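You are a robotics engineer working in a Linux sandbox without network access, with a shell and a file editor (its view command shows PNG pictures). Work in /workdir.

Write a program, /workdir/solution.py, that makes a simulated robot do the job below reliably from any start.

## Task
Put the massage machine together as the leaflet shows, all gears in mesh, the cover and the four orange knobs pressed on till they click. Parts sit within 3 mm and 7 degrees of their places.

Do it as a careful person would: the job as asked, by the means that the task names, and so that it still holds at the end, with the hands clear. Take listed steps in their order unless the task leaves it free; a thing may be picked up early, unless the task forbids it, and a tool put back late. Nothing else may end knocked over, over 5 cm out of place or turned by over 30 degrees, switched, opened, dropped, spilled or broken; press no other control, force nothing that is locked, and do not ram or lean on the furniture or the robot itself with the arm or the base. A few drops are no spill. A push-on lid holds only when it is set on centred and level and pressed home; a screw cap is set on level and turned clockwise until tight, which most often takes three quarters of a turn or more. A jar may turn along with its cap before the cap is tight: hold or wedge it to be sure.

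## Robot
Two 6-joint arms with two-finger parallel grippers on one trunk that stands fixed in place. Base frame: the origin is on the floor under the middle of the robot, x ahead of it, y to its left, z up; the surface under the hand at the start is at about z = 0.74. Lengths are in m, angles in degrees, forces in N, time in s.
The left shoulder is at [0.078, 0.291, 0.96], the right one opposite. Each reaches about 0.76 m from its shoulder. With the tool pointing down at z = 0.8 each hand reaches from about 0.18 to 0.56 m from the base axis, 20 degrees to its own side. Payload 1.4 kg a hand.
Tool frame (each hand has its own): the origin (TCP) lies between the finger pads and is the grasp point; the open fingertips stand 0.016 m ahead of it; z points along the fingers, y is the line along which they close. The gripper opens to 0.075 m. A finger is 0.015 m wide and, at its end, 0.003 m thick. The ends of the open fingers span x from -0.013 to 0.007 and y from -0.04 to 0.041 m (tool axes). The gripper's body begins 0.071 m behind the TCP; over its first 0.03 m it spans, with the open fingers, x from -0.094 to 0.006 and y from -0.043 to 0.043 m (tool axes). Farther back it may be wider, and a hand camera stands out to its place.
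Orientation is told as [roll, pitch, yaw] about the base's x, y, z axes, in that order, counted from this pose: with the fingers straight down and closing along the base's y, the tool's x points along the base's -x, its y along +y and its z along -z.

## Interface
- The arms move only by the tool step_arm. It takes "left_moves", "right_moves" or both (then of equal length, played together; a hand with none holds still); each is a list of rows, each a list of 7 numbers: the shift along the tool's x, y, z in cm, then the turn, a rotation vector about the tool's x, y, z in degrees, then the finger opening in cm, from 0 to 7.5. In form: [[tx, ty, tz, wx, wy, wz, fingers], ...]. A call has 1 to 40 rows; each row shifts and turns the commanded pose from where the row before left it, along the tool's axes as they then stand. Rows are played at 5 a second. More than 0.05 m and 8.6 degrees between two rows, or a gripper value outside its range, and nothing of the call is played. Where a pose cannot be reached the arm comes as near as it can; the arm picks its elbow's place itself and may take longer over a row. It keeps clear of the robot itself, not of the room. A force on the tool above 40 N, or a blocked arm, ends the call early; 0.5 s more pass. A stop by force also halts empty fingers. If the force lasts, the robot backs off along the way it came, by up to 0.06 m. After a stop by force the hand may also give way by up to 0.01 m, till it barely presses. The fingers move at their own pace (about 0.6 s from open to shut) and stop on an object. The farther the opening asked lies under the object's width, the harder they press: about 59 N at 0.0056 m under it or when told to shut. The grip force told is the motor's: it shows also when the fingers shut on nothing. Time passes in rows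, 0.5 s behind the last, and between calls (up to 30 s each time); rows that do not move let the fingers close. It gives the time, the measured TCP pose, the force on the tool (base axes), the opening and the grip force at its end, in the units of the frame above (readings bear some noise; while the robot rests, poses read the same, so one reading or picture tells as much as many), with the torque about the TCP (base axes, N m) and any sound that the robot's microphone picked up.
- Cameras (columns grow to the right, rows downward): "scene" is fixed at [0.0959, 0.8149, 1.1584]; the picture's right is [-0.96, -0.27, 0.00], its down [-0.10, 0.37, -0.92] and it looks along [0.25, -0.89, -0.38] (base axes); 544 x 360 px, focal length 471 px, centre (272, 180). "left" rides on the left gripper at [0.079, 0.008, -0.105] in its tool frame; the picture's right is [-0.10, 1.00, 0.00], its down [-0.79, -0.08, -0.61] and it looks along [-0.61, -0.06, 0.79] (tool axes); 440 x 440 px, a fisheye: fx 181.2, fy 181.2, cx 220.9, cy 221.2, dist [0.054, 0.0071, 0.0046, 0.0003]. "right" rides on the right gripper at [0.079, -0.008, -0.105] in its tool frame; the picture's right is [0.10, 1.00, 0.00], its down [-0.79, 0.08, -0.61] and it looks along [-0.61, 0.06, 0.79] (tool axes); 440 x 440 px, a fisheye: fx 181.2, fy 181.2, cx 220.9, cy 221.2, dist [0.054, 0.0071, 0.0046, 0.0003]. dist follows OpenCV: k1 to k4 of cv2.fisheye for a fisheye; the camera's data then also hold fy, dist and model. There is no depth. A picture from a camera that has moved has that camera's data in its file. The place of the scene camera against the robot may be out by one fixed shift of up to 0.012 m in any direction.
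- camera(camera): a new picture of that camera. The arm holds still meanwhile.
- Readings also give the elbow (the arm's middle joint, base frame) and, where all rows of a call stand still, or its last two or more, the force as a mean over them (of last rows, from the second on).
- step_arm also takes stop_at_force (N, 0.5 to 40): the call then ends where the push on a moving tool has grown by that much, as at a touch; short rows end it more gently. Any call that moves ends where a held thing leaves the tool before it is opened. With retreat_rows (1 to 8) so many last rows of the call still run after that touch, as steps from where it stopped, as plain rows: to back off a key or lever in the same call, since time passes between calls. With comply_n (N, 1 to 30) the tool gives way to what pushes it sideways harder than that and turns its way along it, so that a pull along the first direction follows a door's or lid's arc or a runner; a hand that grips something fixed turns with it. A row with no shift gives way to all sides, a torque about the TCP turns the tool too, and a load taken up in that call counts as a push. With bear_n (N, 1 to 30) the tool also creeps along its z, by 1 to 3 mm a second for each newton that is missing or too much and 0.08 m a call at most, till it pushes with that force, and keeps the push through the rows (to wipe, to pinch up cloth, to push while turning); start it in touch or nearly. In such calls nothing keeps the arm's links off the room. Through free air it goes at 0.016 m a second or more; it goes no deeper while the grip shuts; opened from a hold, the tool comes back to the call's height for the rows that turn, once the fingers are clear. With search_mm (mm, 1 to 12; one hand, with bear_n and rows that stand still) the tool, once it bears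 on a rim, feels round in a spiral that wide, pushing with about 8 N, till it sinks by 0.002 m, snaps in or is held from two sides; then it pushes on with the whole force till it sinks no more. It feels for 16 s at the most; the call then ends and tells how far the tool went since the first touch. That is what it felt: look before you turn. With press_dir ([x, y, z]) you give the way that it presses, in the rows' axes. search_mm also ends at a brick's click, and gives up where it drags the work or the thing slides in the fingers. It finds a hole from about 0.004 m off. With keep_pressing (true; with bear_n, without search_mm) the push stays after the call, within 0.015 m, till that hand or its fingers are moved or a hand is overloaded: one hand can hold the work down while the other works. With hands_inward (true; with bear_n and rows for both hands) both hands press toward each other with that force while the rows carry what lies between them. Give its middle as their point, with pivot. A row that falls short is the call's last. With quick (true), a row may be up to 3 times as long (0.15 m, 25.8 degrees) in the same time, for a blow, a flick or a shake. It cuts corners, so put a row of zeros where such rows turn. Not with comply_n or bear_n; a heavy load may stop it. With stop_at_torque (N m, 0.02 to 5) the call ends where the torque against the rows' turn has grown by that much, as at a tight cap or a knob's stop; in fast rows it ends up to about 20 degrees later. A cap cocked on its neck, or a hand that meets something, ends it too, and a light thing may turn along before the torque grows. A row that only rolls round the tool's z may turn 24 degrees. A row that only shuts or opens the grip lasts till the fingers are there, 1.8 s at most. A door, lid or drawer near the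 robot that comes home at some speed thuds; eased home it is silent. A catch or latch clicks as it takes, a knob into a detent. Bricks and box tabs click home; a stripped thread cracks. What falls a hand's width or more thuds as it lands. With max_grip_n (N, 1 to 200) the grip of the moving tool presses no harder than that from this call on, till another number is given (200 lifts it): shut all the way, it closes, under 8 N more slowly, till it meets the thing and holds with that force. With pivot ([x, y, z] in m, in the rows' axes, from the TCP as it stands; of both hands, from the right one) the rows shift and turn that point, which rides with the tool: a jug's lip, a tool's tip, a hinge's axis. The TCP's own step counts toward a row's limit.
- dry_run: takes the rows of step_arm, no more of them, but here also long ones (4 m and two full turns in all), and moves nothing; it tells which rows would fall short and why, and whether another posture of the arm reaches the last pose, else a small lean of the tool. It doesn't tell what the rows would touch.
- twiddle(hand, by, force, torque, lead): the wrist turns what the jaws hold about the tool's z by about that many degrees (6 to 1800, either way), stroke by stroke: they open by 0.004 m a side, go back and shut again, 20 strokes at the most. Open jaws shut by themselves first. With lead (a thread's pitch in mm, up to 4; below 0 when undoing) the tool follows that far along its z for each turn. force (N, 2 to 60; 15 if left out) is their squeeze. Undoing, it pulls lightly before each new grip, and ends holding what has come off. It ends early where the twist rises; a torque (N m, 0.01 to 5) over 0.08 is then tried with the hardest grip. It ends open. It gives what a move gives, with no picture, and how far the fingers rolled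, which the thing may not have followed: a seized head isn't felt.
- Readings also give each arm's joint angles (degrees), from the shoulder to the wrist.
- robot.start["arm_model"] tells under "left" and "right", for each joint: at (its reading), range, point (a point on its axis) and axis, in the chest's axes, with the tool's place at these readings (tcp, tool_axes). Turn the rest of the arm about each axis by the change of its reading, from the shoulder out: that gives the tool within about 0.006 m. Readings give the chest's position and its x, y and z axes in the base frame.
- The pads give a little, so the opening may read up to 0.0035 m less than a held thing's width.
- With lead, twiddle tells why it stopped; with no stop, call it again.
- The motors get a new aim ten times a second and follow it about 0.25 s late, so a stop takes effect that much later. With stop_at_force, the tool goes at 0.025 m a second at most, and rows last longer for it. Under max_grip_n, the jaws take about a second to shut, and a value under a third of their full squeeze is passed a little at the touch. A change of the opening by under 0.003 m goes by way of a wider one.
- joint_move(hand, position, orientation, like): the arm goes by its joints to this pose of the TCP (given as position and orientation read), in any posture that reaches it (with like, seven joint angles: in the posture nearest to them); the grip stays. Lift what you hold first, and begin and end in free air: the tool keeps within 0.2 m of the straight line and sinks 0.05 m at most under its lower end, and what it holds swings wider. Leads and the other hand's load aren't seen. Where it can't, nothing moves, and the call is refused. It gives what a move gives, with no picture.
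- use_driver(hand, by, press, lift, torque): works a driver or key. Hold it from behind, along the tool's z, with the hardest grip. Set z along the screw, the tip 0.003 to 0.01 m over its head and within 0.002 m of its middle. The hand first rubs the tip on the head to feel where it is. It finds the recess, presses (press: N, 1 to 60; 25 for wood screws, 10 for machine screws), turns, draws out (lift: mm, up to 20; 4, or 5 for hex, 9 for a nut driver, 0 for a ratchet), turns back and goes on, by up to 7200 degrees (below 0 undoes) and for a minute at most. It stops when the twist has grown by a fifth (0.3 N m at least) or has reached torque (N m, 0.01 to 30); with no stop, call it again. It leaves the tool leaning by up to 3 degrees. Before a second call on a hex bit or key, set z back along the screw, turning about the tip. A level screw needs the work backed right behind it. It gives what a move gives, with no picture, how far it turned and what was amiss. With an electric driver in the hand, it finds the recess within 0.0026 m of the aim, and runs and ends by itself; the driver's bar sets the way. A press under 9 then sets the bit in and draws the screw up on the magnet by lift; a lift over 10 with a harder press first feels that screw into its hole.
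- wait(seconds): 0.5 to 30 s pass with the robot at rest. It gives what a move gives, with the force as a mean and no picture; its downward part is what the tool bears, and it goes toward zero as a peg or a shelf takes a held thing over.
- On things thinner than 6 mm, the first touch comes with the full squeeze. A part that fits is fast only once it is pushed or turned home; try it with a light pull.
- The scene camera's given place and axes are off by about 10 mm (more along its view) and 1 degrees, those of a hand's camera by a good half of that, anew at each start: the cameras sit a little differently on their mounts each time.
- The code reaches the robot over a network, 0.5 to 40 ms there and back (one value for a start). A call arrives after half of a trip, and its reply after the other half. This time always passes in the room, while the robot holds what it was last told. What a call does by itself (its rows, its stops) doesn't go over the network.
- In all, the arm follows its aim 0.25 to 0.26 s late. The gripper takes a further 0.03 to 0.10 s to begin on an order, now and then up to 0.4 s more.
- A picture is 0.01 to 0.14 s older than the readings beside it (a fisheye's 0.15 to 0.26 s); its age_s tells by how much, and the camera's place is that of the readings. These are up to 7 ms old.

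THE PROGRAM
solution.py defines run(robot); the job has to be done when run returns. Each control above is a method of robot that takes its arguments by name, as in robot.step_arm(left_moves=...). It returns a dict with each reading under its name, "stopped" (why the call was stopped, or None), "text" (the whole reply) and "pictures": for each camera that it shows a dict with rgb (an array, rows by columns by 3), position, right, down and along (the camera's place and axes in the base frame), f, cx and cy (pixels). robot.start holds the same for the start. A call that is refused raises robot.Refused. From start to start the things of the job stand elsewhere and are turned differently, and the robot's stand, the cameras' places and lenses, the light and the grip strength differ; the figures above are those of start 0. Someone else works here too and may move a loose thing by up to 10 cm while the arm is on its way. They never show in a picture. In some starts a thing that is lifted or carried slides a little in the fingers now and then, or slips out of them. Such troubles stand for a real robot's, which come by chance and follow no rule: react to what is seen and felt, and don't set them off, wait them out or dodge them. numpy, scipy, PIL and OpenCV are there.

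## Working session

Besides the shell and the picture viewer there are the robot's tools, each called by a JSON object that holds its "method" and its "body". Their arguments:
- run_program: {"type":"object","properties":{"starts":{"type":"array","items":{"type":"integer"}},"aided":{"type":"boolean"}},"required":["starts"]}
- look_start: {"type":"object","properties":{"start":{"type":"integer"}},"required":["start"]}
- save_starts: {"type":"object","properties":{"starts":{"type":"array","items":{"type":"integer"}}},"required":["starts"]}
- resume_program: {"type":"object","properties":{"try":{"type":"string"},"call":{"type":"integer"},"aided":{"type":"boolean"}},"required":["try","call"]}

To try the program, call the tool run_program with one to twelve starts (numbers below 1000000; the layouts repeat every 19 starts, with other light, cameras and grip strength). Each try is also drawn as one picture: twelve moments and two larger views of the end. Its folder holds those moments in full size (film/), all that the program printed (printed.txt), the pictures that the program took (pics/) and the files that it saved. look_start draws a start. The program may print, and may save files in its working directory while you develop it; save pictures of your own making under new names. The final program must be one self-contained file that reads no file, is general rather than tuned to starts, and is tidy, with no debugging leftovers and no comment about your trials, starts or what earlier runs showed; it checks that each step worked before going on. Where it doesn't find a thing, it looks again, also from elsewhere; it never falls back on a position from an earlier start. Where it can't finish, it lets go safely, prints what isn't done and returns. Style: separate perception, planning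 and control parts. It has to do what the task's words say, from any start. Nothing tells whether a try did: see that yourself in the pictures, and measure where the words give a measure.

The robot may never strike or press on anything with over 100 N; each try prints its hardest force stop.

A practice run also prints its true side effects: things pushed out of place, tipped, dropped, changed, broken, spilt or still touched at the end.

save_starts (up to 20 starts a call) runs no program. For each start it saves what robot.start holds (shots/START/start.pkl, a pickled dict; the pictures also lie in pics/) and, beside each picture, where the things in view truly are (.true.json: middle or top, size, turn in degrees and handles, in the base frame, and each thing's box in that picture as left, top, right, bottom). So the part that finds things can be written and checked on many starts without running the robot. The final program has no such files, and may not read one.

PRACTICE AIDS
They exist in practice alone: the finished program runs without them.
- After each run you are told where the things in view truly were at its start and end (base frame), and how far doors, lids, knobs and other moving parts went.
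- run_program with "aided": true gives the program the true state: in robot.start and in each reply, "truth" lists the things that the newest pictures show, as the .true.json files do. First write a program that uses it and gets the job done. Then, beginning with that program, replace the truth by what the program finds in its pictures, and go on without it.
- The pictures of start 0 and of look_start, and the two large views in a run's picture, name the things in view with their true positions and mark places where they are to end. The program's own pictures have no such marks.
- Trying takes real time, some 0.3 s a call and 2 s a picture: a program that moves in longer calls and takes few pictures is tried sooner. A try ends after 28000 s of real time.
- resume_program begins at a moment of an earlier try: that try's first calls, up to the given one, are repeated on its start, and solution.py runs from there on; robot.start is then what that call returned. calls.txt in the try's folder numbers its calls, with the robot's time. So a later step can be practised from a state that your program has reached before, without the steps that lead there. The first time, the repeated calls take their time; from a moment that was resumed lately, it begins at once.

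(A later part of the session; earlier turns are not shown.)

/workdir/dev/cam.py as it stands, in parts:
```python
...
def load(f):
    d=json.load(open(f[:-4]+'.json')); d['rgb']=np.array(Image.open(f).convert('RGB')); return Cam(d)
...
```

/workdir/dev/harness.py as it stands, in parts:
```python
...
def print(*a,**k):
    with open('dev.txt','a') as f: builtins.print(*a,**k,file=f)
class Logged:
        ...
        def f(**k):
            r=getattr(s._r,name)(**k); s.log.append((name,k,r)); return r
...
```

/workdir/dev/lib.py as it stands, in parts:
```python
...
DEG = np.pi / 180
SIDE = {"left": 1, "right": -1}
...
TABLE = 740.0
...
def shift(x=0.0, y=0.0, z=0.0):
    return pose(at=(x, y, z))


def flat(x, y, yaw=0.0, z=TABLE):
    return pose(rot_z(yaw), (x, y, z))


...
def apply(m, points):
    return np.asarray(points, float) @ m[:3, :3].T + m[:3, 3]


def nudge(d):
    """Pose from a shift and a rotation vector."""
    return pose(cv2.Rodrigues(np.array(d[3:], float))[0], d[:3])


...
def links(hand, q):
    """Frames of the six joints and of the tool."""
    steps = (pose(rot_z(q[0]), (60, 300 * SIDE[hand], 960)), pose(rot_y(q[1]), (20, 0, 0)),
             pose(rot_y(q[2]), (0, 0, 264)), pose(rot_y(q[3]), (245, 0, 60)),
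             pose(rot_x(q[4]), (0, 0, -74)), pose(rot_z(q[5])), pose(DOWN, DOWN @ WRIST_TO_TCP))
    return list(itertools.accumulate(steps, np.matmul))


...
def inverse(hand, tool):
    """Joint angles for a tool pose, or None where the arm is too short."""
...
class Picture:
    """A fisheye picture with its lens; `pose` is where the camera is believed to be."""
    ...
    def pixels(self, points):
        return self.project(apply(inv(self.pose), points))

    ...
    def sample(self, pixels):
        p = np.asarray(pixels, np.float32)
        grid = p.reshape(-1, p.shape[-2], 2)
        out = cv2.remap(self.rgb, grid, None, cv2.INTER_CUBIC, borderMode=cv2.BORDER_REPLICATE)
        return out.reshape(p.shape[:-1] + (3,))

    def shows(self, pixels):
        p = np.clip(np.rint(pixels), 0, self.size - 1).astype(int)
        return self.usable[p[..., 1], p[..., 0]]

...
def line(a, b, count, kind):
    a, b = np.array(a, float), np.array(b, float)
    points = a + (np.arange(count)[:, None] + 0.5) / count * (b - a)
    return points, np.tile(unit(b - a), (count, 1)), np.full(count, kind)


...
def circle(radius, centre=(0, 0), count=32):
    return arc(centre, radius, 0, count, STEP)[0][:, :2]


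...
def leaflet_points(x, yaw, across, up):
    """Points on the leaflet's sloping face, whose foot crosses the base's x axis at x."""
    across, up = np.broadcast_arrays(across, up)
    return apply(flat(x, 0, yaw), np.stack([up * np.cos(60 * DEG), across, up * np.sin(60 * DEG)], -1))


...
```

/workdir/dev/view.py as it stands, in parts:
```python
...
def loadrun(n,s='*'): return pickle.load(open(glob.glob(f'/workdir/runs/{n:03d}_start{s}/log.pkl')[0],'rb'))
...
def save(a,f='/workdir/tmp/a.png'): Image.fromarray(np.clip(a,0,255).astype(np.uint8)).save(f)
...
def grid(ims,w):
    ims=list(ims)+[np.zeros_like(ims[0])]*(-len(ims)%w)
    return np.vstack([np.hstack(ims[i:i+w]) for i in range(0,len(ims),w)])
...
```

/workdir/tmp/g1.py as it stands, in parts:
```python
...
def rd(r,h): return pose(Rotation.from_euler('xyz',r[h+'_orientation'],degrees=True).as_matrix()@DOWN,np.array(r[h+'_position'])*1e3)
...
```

{"method": "run_program", "body": {"starts": [0,1,2,3]}}

```text
start 0: the program ran to its end; ended at 177 s after 129 calls; force stops 0; side effects: none; picture: runs/013_start0/film.png
truly, at the start (base frame, m): machine housing middle [0.361, 0.04, 0.765], turned -90.0 degrees; gear motor middle [0.522, -0.121, 0.76], turned 42.0 degrees; battery pack middle [0.498, -0.191, 0.757], turned 132.0 degrees; idler gear middle [0.561, 0.234, 0.75], turned -72.0 degrees; drive gear middle [0.439, 0.347, 0.761], turned -103.0 degrees; kneading disc middle [0.424, 0.213, 0.751], turned -93.0 degrees; idler gear middle [0.688, -0.163, 0.75], turned -63.0 degrees; drive gear middle [0.517, 0.023, 0.761], turned -70.0 degrees; kneading disc middle [0.294, 0.31, 0.751], turned 76.0 degrees; massage knob middle [0.233, 0.223, 0.753], turned 96.0 degrees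; massage knob middle [0.247, 0.153, 0.753], turned 87.0 degrees; massage knob middle [0.216, -0.078, 0.753], turned 108.0 degrees; massage knob middle [0.428, -0.14, 0.753], turned 3.0 degrees; machine cover middle [0.303, -0.236, 0.752], turned 100.0 degrees; machine leaflet middle [0.71, 0.09, 0.873], turned -92.0 degrees
truly, at the end (base frame, m): machine housing middle [0.361, 0.04, 0.765], turned -90.0 degrees; gear motor middle [0.522, -0.121, 0.76], turned 42.0 degrees; battery pack middle [0.498, -0.191, 0.757], turned 132.0 degrees; idler gear middle [0.561, 0.234, 0.75], turned -72.0 degrees; drive gear middle [0.439, 0.347, 0.761], turned -103.0 degrees; kneading disc middle [0.424, 0.213, 0.751], turned -93.0 degrees; drive gear middle [0.517, 0.023, 0.761], turned -70.0 degrees; kneading disc middle [0.294, 0.31, 0.751], turned 76.0 degrees; massage knob middle [0.233, 0.223, 0.753], turned 96.0 degrees; massage knob middle [0.247, 0.153, 0.753], turned 87.0 degrees; massage knob middle [0.216, -0.078, 0.753], turned 108.0 degrees; massage knob middle [0.428, -0.14, 0.753], turned 3.0 degrees; machine cover middle [0.303, -0.236, 0.752], turned 100.0 degrees; green plug middle [0.459, -0.624, 0.748], turned 1.0 degrees; black plug middle [0.543, -0.626, 0.748], turned 1.0 degrees

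start 1: the program ran to its end; ended at 174 s after 129 calls; force stops 0; side effects: none; picture: runs/013_start1/film.png
truly, at the start (base frame, m): machine housing middle [0.455, 0.02, 0.765], turned -90.0 degrees; gear motor middle [0.435, 0.348, 0.76], turned -136.0 degrees; battery pack middle [0.603, -0.156, 0.757], turned -115.0 degrees; idler gear middle [0.575, 0.36, 0.75], turned -84.0 degrees; drive gear middle [0.588, 0.143, 0.761], turned -94.0 degrees; kneading disc middle [0.519, 0.254, 0.751], turned -87.0 degrees; idler gear middle [0.654, -0.265, 0.75], turned -45.0 degrees; drive gear middle [0.587, -0.024, 0.761], turned -91.0 degrees; kneading disc middle [0.405, 0.221, 0.751], turned -99.0 degrees; massage knob middle [0.324, 0.098, 0.753], turned -166.0 degrees; massage knob middle [0.581, 0.073, 0.753], turned 4.0 degrees; massage knob middle [0.309, 0.043, 0.753], turned 154.0 degrees; massage knob middle [0.331, -0.05, 0.753], turned 100.0 degrees; machine cover middle [0.432, -0.221, 0.752], turned 166.0 degrees
truly, at the end (base frame, m): machine housing middle [0.455, 0.02, 0.765], turned -90.0 degrees; gear motor middle [0.435, 0.348, 0.76], turned -136.0 degrees; battery pack middle [0.603, -0.156, 0.757], turned -115.0 degrees; idler gear middle [0.575, 0.36, 0.75], turned -84.0 degrees; drive gear middle [0.588, 0.143, 0.761], turned -94.0 degrees; kneading disc middle [0.519, 0.254, 0.751], turned -87.0 degrees; idler gear middle [0.654, -0.265, 0.75], turned -45.0 degrees; drive gear middle [0.587, -0.024, 0.761], turned -91.0 degrees; kneading disc middle [0.405, 0.221, 0.751], turned -99.0 degrees; massage knob middle [0.324, 0.098, 0.753], turned -166.0 degrees; massage knob middle [0.581, 0.073, 0.753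], turned 4.0 degrees; massage knob middle [0.309, 0.043, 0.753], turned 154.0 degrees; massage knob middle [0.331, -0.05, 0.753], turned 100.0 degrees; machine cover middle [0.432, -0.221, 0.752], turned 166.0 degrees; green plug middle [0.559, -0.624, 0.748], turned 1.0 degrees

start 2: the program ran to its end; ended at 177 s after 129 calls; force stops 0; side effects: none; picture: runs/013_start2/film.png
truly, at the start (base frame, m): machine housing middle [0.464, -0.048, 0.765], turned -90.0 degrees; gear motor middle [0.588, 0.016, 0.76], turned -130.0 degrees; battery pack middle [0.586, -0.286, 0.757], turned -75.0 degrees; idler gear middle [0.473, 0.248, 0.75], turned 174.0 degrees; drive gear middle [0.604, 0.203, 0.761], turned -63.0 degrees; kneading disc middle [0.488, 0.125, 0.751], turned -90.0 degrees; idler gear middle [0.656, -0.302, 0.75], turned -56.0 degrees; drive gear middle [0.638, -0.111, 0.761], turned 67.0 degrees; kneading disc middle [0.364, 0.248, 0.751], turned 99.0 degrees; massage knob middle [0.328, 0.031, 0.753], turned -59.0 degrees; massage knob middle [0.331, -0.086, 0.753], turned -91.0 degrees; massage knob middle [0.428, -0.243, 0.753], turned -54.0 degrees; massage knob middle [0.413, 0.113, 0.753], turned -169.0 degrees; machine cover middle [0.423, -0.374, 0.752], turned 5.0 degrees
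truly, at the end (base frame, m): machine housing middle [0.464, -0.048, 0.765], turned -90.0 degrees; gear motor middle [0.588, 0.016, 0.76], turned -130.0 degrees; battery pack middle [0.586, -0.286, 0.757], turned -75.0 degrees; idler gear middle [0.473, 0.248, 0.75], turned 174.0 degrees; drive gear middle [0.604, 0.203, 0.761], turned -63.0 degrees; kneading disc middle [0.488, 0.125, 0.751], turned -90.0 degrees; idler gear middle [0.656, -0.302, 0.75], turned -56.0 degrees; drive gear middle [0.638, -0.111, 0.761], turned 67.0 degrees; kneading disc middle [0.364, 0.248, 0.751], turned 99.0 degrees; massage knob middle [0.328, 0.031, 0.753], turned -59.0 degrees; massage knob middle [0.331, -0.086, 0.753], turned -91.0 degrees; massage knob middle [0.428, -0.243, 0.753], turned -54.0 degrees; massage knob middle [0.413, 0.113, 0.753], turned -169.0 degrees; machine cover middle [0.423, -0.374, 0.752], turned 5.0 degrees

start 3: the program crashed; ended at 153 s after 114 calls; force stops 0; side effects: none; picture: runs/013_start3/film.png
truly, at the start (base frame, m): machine housing middle [0.312, 0.049, 0.765], turned -88.0 degrees; gear motor middle [0.435, 0.051, 0.76], turned -83.0 degrees; battery pack middle [0.544, -0.244, 0.757], turned -5.0 degrees; idler gear middle [0.474, 0.216, 0.75], turned -73.0 degrees; drive gear middle [0.463, 0.127, 0.761], turned -75.0 degrees; kneading disc middle [0.352, 0.252, 0.751], turned -90.0 degrees; idler gear middle [0.445, -0.233, 0.75], turned -77.0 degrees; drive gear middle [0.458, -0.144, 0.761], turned -114.0 degrees; kneading disc middle [0.225, 0.304, 0.751], turned -17.0 degrees; massage knob middle [0.537, 0.279, 0.753], turned -67.0 degrees; massage knob middle [0.179, 0.14, 0.753], turned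 106.0 degrees; massage knob middle [0.206, 0.213, 0.753], turned 65.0 degrees; massage knob middle [0.188, -0.021, 0.753], turned 20.0 degrees; machine cover middle [0.267, -0.185, 0.752], turned 4.0 degrees; machine leaflet middle [0.642, 0.023, 0.873], turned -84.0 degrees
truly, at the end (base frame, m): machine housing middle [0.312, 0.049, 0.765], turned -88.0 degrees; gear motor middle [0.435, 0.051, 0.76], turned -83.0 degrees; battery pack middle [0.544, -0.244, 0.757], turned -5.0 degrees; idler gear middle [0.474, 0.216, 0.75], turned -73.0 degrees; drive gear middle [0.463, 0.127, 0.761], turned -75.0 degrees; kneading disc middle [0.352, 0.252, 0.751], turned -90.0 degrees; idler gear middle [0.445, -0.233, 0.75], turned -77.0 degrees; drive gear middle [0.458, -0.144, 0.761], turned -114.0 degrees; kneading disc middle [0.225, 0.304, 0.751], turned -17.0 degrees; massage knob middle [0.537, 0.279, 0.753], turned -67.0 degrees; massage knob middle [0.179, 0.14, 0.753], turned 106.0 degrees; massage knob middle [0.206, 0.213, 0.753], turned 65.0 degrees; massage knob middle [0.188, -0.021, 0.753], turned 20.0 degrees; machine cover middle [0.267, -0.185, 0.752], turned 4.0 degrees; machine leaflet middle [0.642, 0.023, 0.873], turned -84.0 degrees
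Traceback (most recent call last):
  File "solution.py", line 994, in run
    try: experiment(rig)
         ~~~~~~~~~~^^^^^
  File "solution.py", line 1008, in experiment
    k+=1;arm.move(shift(z=25)@M,M,hold=1);q=arm.aimed
         ~~~~~~~~^^^^^^^^^^^^^^^^^^^^^^^^
  File "solution.py", line 905, in move
    stations = [self.joints(tool) for tool in tools]
                ~~~~~~~~~~~^^^^^^
  File "solution.py", line 858, in joints
    raise Trouble(f"the {self.hand} hand cannot reach there")
<run_path>.Trouble: the right hand cannot reach there
```

```bash
cd /workdir; cat > dev/plot2.py <<'E'
import numpy as np,cv2
def scatter(series,xr,yr,title='',w=520,h=340,line=False):
    im=np.full((h,w,3),255,np.uint8);f=lambda x,y:(int((x-xr[0])/(xr[1]-xr[0])*w),int(h-(y-yr[0])/(yr[1]-yr[0])*h))
    for r,ax in((xr,0),(yr,1)):
        st=10**np.floor(np.log10(r[1]-r[0]));st=st/2 if (r[1]-r[0])/st<4 else st
        for v in np.arange(np.ceil(r[0]/st)*st,r[1],st):
            a,b=(f(v,yr[0]),f(v,yr[1])) if ax==0 else (f(xr[0],v),f(xr[1],v));cv2.line(im,a,b,(0,0,0) if abs(v)<1e-9 else(215,)*3);cv2.putText(im,f'{v:.3g}',(a[0]+2,a[1]-3),0,.35,(0,0,0))
    for (X,Y),c in zip(series,[(220,0,0),(0,150,0),(0,0,230),(200,130,0),(160,0,160),(0,160,160),(0,0,0),(130,130,130)]*9):
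        P=[f(x,y) for x,y in zip(X,Y)]
        for p in P: cv2.circle(im,p,2,c,-1)
        if line and P: cv2.polylines(im,[np.array(P,np.int32)],False,c,1,cv2.LINE_AA)
    cv2.putText(im,title,(30,14),0,.5,(0,0,0));return im
E
cat > tmp/g2.py <<'E'
import sys;sys.path.insert(0,'dev')
from view import *
from plot2 import *
NN=[[n for n in loadrun(int(sys.argv[1]),s)[1] if n['kind']=='pulse'] for s in range(4)]
for it in range(6):
    E=np.array([n['err'] for N in NN for n in N if n['it']==it]);print(it,'xy',np.percentile(np.hypot(E[:,0],E[:,1]),[50,90]),'z',np.percentile(abs(E[:,2]),[50,90]),np.degrees(np.array([n['e']-n['inc'] for N in NN for n in N if n['it']==it]).std(0)))
ims=[]
for j in range(6):
    S=[]
    for N in NN:
        a,e,i=(np.degrees([n[k][j] for n in N]) for k in('amp','e','inc'));S.append((np.abs(a+e),i*np.sign(a+e)))
    ims.append(scatter(S,(0,3.5),(-.3,1.2),f'joint {j}: inc vs |amp+e|'))
save(grid(ims,3))
E
python tmp/g2.py 13
```

```text
0 xy [3.16 4.66] z [5.14 9.9 ] [0.23 0.45 0.29 0.26 0.33 0.26]
1 xy [2.38 3.82] z [3.66 7.17] [0.24 0.47 0.34 0.25 0.27 0.2 ]
2 xy [2.94 4.84] z [4.21 8.32] [0.23 0.43 0.31 0.27 0.2  0.19]
3 xy [2.05 3.64] z [2.63 5.47] [0.23 0.43 0.38 0.25 0.18 0.14]
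4 xy [2.33 4.68] z [2.8  6.92] [0.2  0.44 0.35 0.27 0.18 0.16]
5 xy [1.99 3.75] z [1.77 5.55] [0.19 0.44 0.38 0.28 0.16 0.15]
```

View /workdir/tmp/a.png

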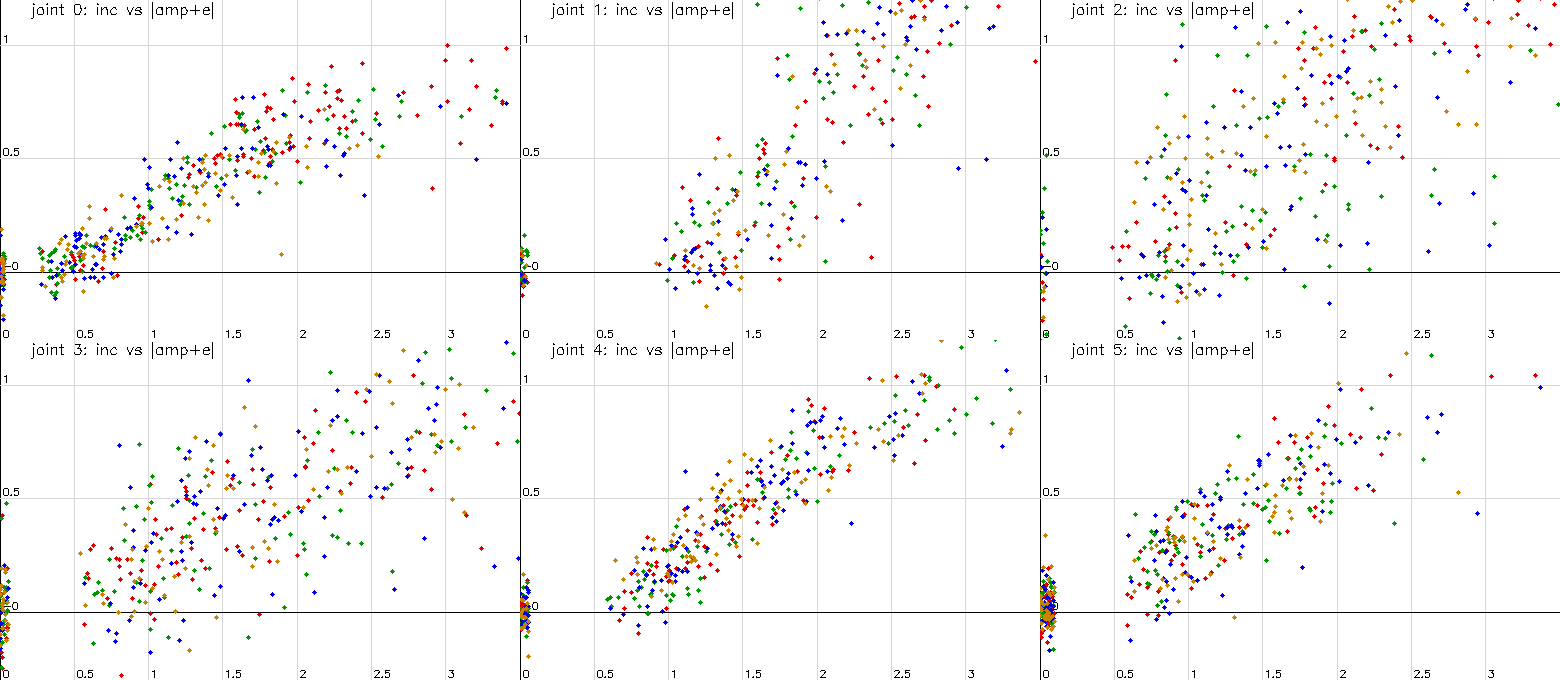

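```bash
cd /workdir
python - <<'E'
import sys;sys.path.insert(0,'dev')
from view import *
import json,glob
ims=[]
Lf=flat(642,23,6*DEG)@shift(-96.5)
for f in sorted(glob.glob('runs/004_start3/pics/0*_[lr]*.png'))[2:]:
    d=json.load(open(f[:-4]+'.json'));d['rgb']=np.array(Image.open(f).convert('RGB'));p=Picture(d)
    P=apply(Lf@shift(z=-TABLE),leaflet_points(0,0,np.arange(210,-210,-.55),np.arange(300,90,-.55)[:,None]))
    uv=p.pixels(P);sz=np.linalg.norm(uv[100,380]-uv[110,390]);ims.append((sz*p.shows(uv[100,380]),p.sample(uv)*1.2))
ims.sort(key=lambda a:-a[0]);save(grid([i for _,i in ims[:4]],2))
E
```

```text
(no output)
```

View /workdir/tmp/a.png

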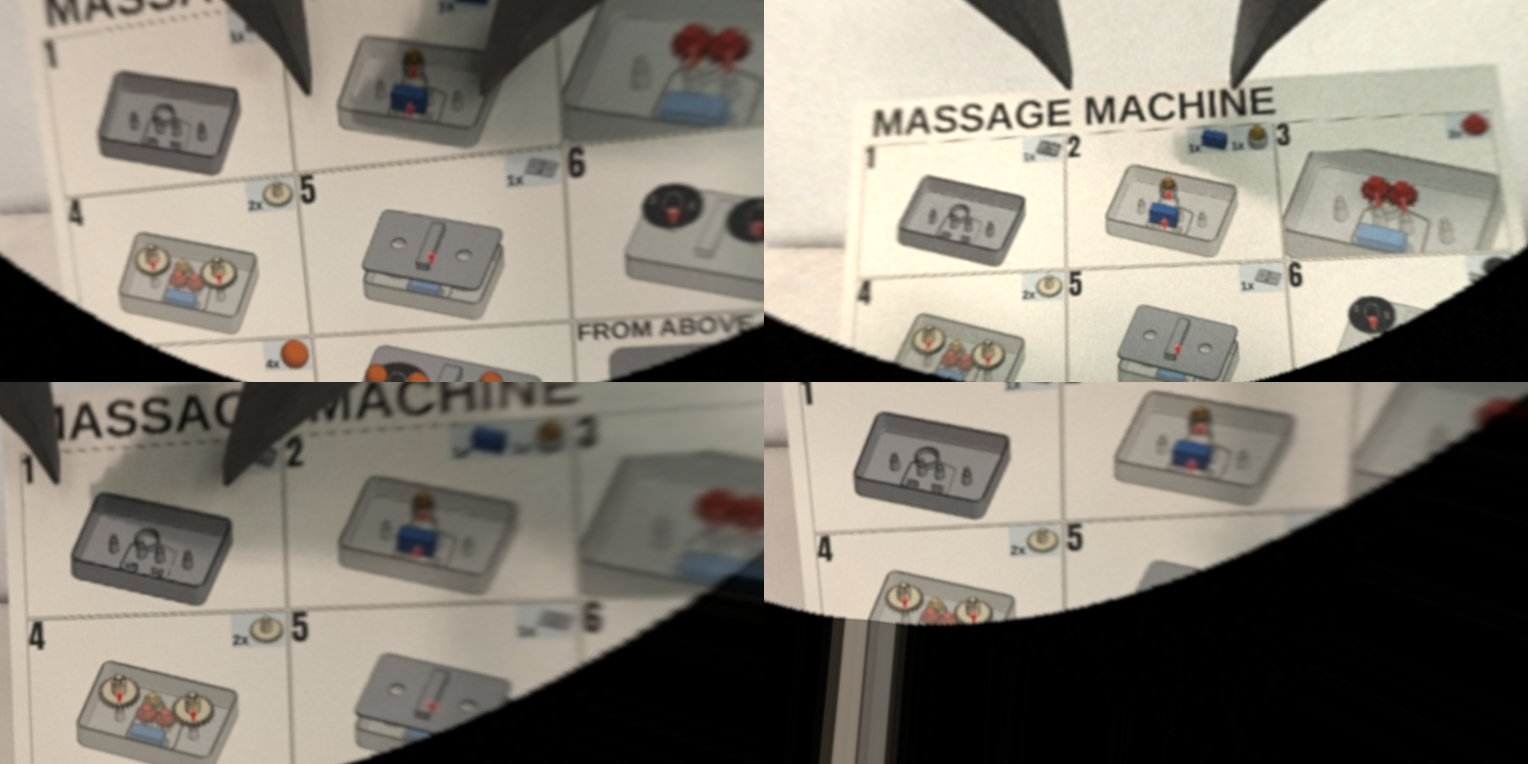

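```bash
cd /workdir; cat > tmp/g3.py <<'E'
import sys;sys.path.insert(0,'dev');sys.path.insert(0,'tmp')
from view import *
from g1 import rd
def jac(h,q):
    L=links(h,q);t=L[-1][:3,3];return np.array([np.r_[np.cross(L[j][:3,c],t-L[j][:3,3])/1e3,L[j][:3,c]] for j,c in enumerate((2,1,1,1,0,2))]).T
for s in range(4):
    L,N=loadrun(13,s);aim={h:rd(L[0][2],h) for h in SIDE};A=[];B=[]
    for name,k,r in L[1:]:
        if r['stopped'] or 'out of reach' in r['text']: break
        for h in SIDE:
            if h+'_moves' in k:
                for row in k[h+'_moves']: aim[h]=aim[h]@nudge(np.r_[np.array(row[:3])*10,np.radians(row[3:6])])
                q=inverse(h,rd(r,h));A.append(inverse(h,aim[h])-q);B.append(jac(h,q).T@np.r_[r[h+'_wrist_force'],r[h+'_torque']])
    A,B=np.array(A),np.array(B);o=[]
    for j in range(6):
        k=np.polyfit(A[:,j],B[:,j],1);o.append(f'{k[0]:.1f} {k[1]:.2f} ±{np.std(B[:,j]-np.polyval(k,A[:,j])):.2f} r{np.corrcoef(A[:,j],B[:,j])[0,1]:.2f}')
    print(*o,sep=' | ')
L=pickle.load(open(glob.glob('runs/008_start*/log.pkl')[0],'rb'));L=L[0] if isinstance(L,tuple) else L
for name,k,r in L:
    if 'bear_n' in k or name=='joint_move': print(name,{a:(b if 'moves' not in a else len(b)) for a,b in k.items()},{a:b for a,b in r.items() if not any(w in a for w in('right','chest','text','elbow','joint','pictures','truth'))})
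E
python tmp/g3.py | cut -c1-900 | head -12
```

```text
-38.0 0.02 ±0.22 r-0.65 | -29.6 -0.04 ±0.65 r-0.41 | -70.7 -0.11 ±0.97 r-0.56 | -7.4 -0.11 ±0.77 r-0.05 | -1.5 0.01 ±0.13 r-0.06 | -6.0 -0.00 ±0.10 r-0.23
-39.6 0.00 ±0.25 r-0.53 | -16.7 -0.10 ±0.60 r-0.30 | -76.2 -0.46 ±0.94 r-0.48 | -0.7 -0.20 ±0.81 r-0.01 | -2.0 -0.00 ±0.13 r-0.09 | -0.2 -0.01 ±0.12 r-0.01
-35.9 -0.04 ±0.24 r-0.44 | -31.7 -0.10 ±0.67 r-0.42 | -42.2 -0.22 ±1.12 r-0.29 | 3.5 -0.13 ±0.85 r0.03 | -3.2 -0.01 ±0.11 r-0.14 | -4.0 -0.00 ±0.11 r-0.16
-30.9 -0.03 ±0.20 r-0.40 | -25.0 -0.09 ±0.57 r-0.44 | -62.2 -0.23 ±0.93 r-0.44 | 19.8 -0.11 ±0.75 r0.15 | -4.2 -0.01 ±0.11 r-0.21 | -0.5 0.00 ±0.10 r-0.02
joint_move {'hand': 'left', 'position': [0.28, 0.42, 0.8], 'orientation': [0, 0, 0], 'cmd': {'left': (array([0.28, 0.42, 0.76]), array([[-1.,  0.,  0.],
       [ 0.,  1.,  0.],
       [ 0.,  0., -1.]])), 'right': (array([ 0.25, -0.4 ,  0.95]), array([[-1., -0., -0.],
       [-0.,  1., -0.],
       [-0., -0., -1.]]))}} {'stopped': None, 'time': 181.1, 'left_position': [0.2798, 0.4205, 0.7989], 'left_orientation': [0.2, 0.7, 0.1], 'left_wrist_force': [2.9, 0.7, -1.1], 'left_torque': [0.06, 0.04, 0.01], 'left_grip_width': 0.0, 'left_finger_force': 0.1, 'stops so far': '1, the hardest at 40 N'}
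joint_move {'hand': 'left', 'position': [0.28, 0.42, 0.8], 'orientation': [0, 0, 0], 'cmd': {'left': (array([0.28, 0.42, 0.8 ]), array([[-1.,  0.,  0.],
       [ 0.,  1.,  0.],
       [ 0.,  0., -1.]])), 'right': (array([ 0.25, -0.4 ,  0.95]), array([[-1., -0., -0.],
```

```bash
cd /workdir; python - <<'E'
import sys;sys.path.insert(0,'dev')
from view import *
L=pickle.load(open(glob.glob('runs/008_start*/log.pkl')[0],'rb'));L=L[0] if isinstance(L,tuple) else L
t=0
for name,k,r in L:
    if 'bear_n' in k or name=='joint_move' or r.get('stopped'): print(name,{a:(b if 'moves' not in a else len(b)) for a,b in k.items() if a not in('cmd','hand')},round(r['time']-t,1),r['left_position'],r['left_orientation'],r['left_wrist_force'],{a:b for a,b in r.items() if not any(w in a for w in('right','left_','chest','text','time','pictures','truth','so far')) and b})
    t=r.get('time',t)
E
```

```text
step_arm {'left_moves': 4} 1.0 [0.2786, 0.4202, 0.7569] [0.0, 2.2, 0.0] [-0.2, -1.1, 4.2] {'stopped': 'stopped in row 3 (left hand): the force on the tool passed its limit at 40 N (the readings are from after the stop); the commanded pose is now the measured one', "left joints allow a turn about the tool's z of": [90.0, -150.0], 'stopped in row 3 (left hand)': 'the force on the tool passed its limit at 40 N (the readings are from after the stop); the commanded pose is now the measured one'}
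joint_move {'position': [0.28, 0.42, 0.8], 'orientation': [0, 0, 0]} 0.8 [0.2798, 0.4205, 0.7989] [0.2, 0.7, 0.1] [2.9, 0.7, -1.1] {}
joint_move {'position': [0.28, 0.42, 0.8], 'orientation': [0, 0, 0]} 0.7 [0.2795, 0.4205, 0.7989] [0.2, 0.7, 0.1] [3.5, 0.9, -1.1] {}
step_arm {'left_moves': 15, 'bear_n': 5} 3.5 [0.2822, 0.4221, 0.7555] [0.6, -0.2, 0.2] [-0.1, -0.1, 10.1] {"left joints allow a turn about the tool's z of": [90.0, -150.0]}
step_arm {'left_moves': 15, 'bear_n': 10} 3.5 [0.2821, 0.422, 0.7548] [0.6, -0.2, 0.2] [-1.8, -1.4, 14.8] {"left joints allow a turn about the tool's z of": [90.0, -150.0]}
step_arm {'left_moves': 15, 'bear_n': 20} 3.5 [0.2822, 0.4219, 0.7539] [0.5, 0.1, 0.1] [-3.9, -1.9, 22.3] {"left joints allow a turn about the tool's z of": [90.0, -150.0]}
step_arm {'left_moves': 15, 'bear_n': 30} 3.5 [0.2814, 0.4224, 0.7521] [0.2, 0.8, 0.2] [-2.8, -2.9, 31.8] {"left joints allow a turn about the tool's z of": [90.0, -150.0]}
step_arm {'left_moves': 5, 'bear_n': 10, 'search_mm': 4} 16.7 [0.283, 0.4218, 0.755] [0.6, 1.5, 0.0] [0.5, -0.8, 12.7] {"left joints allow a turn about the tool's z of": [90.0, -150.0], 'the left tool went since the first touch': [0.0003, 0.0, 0.0001]}
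```

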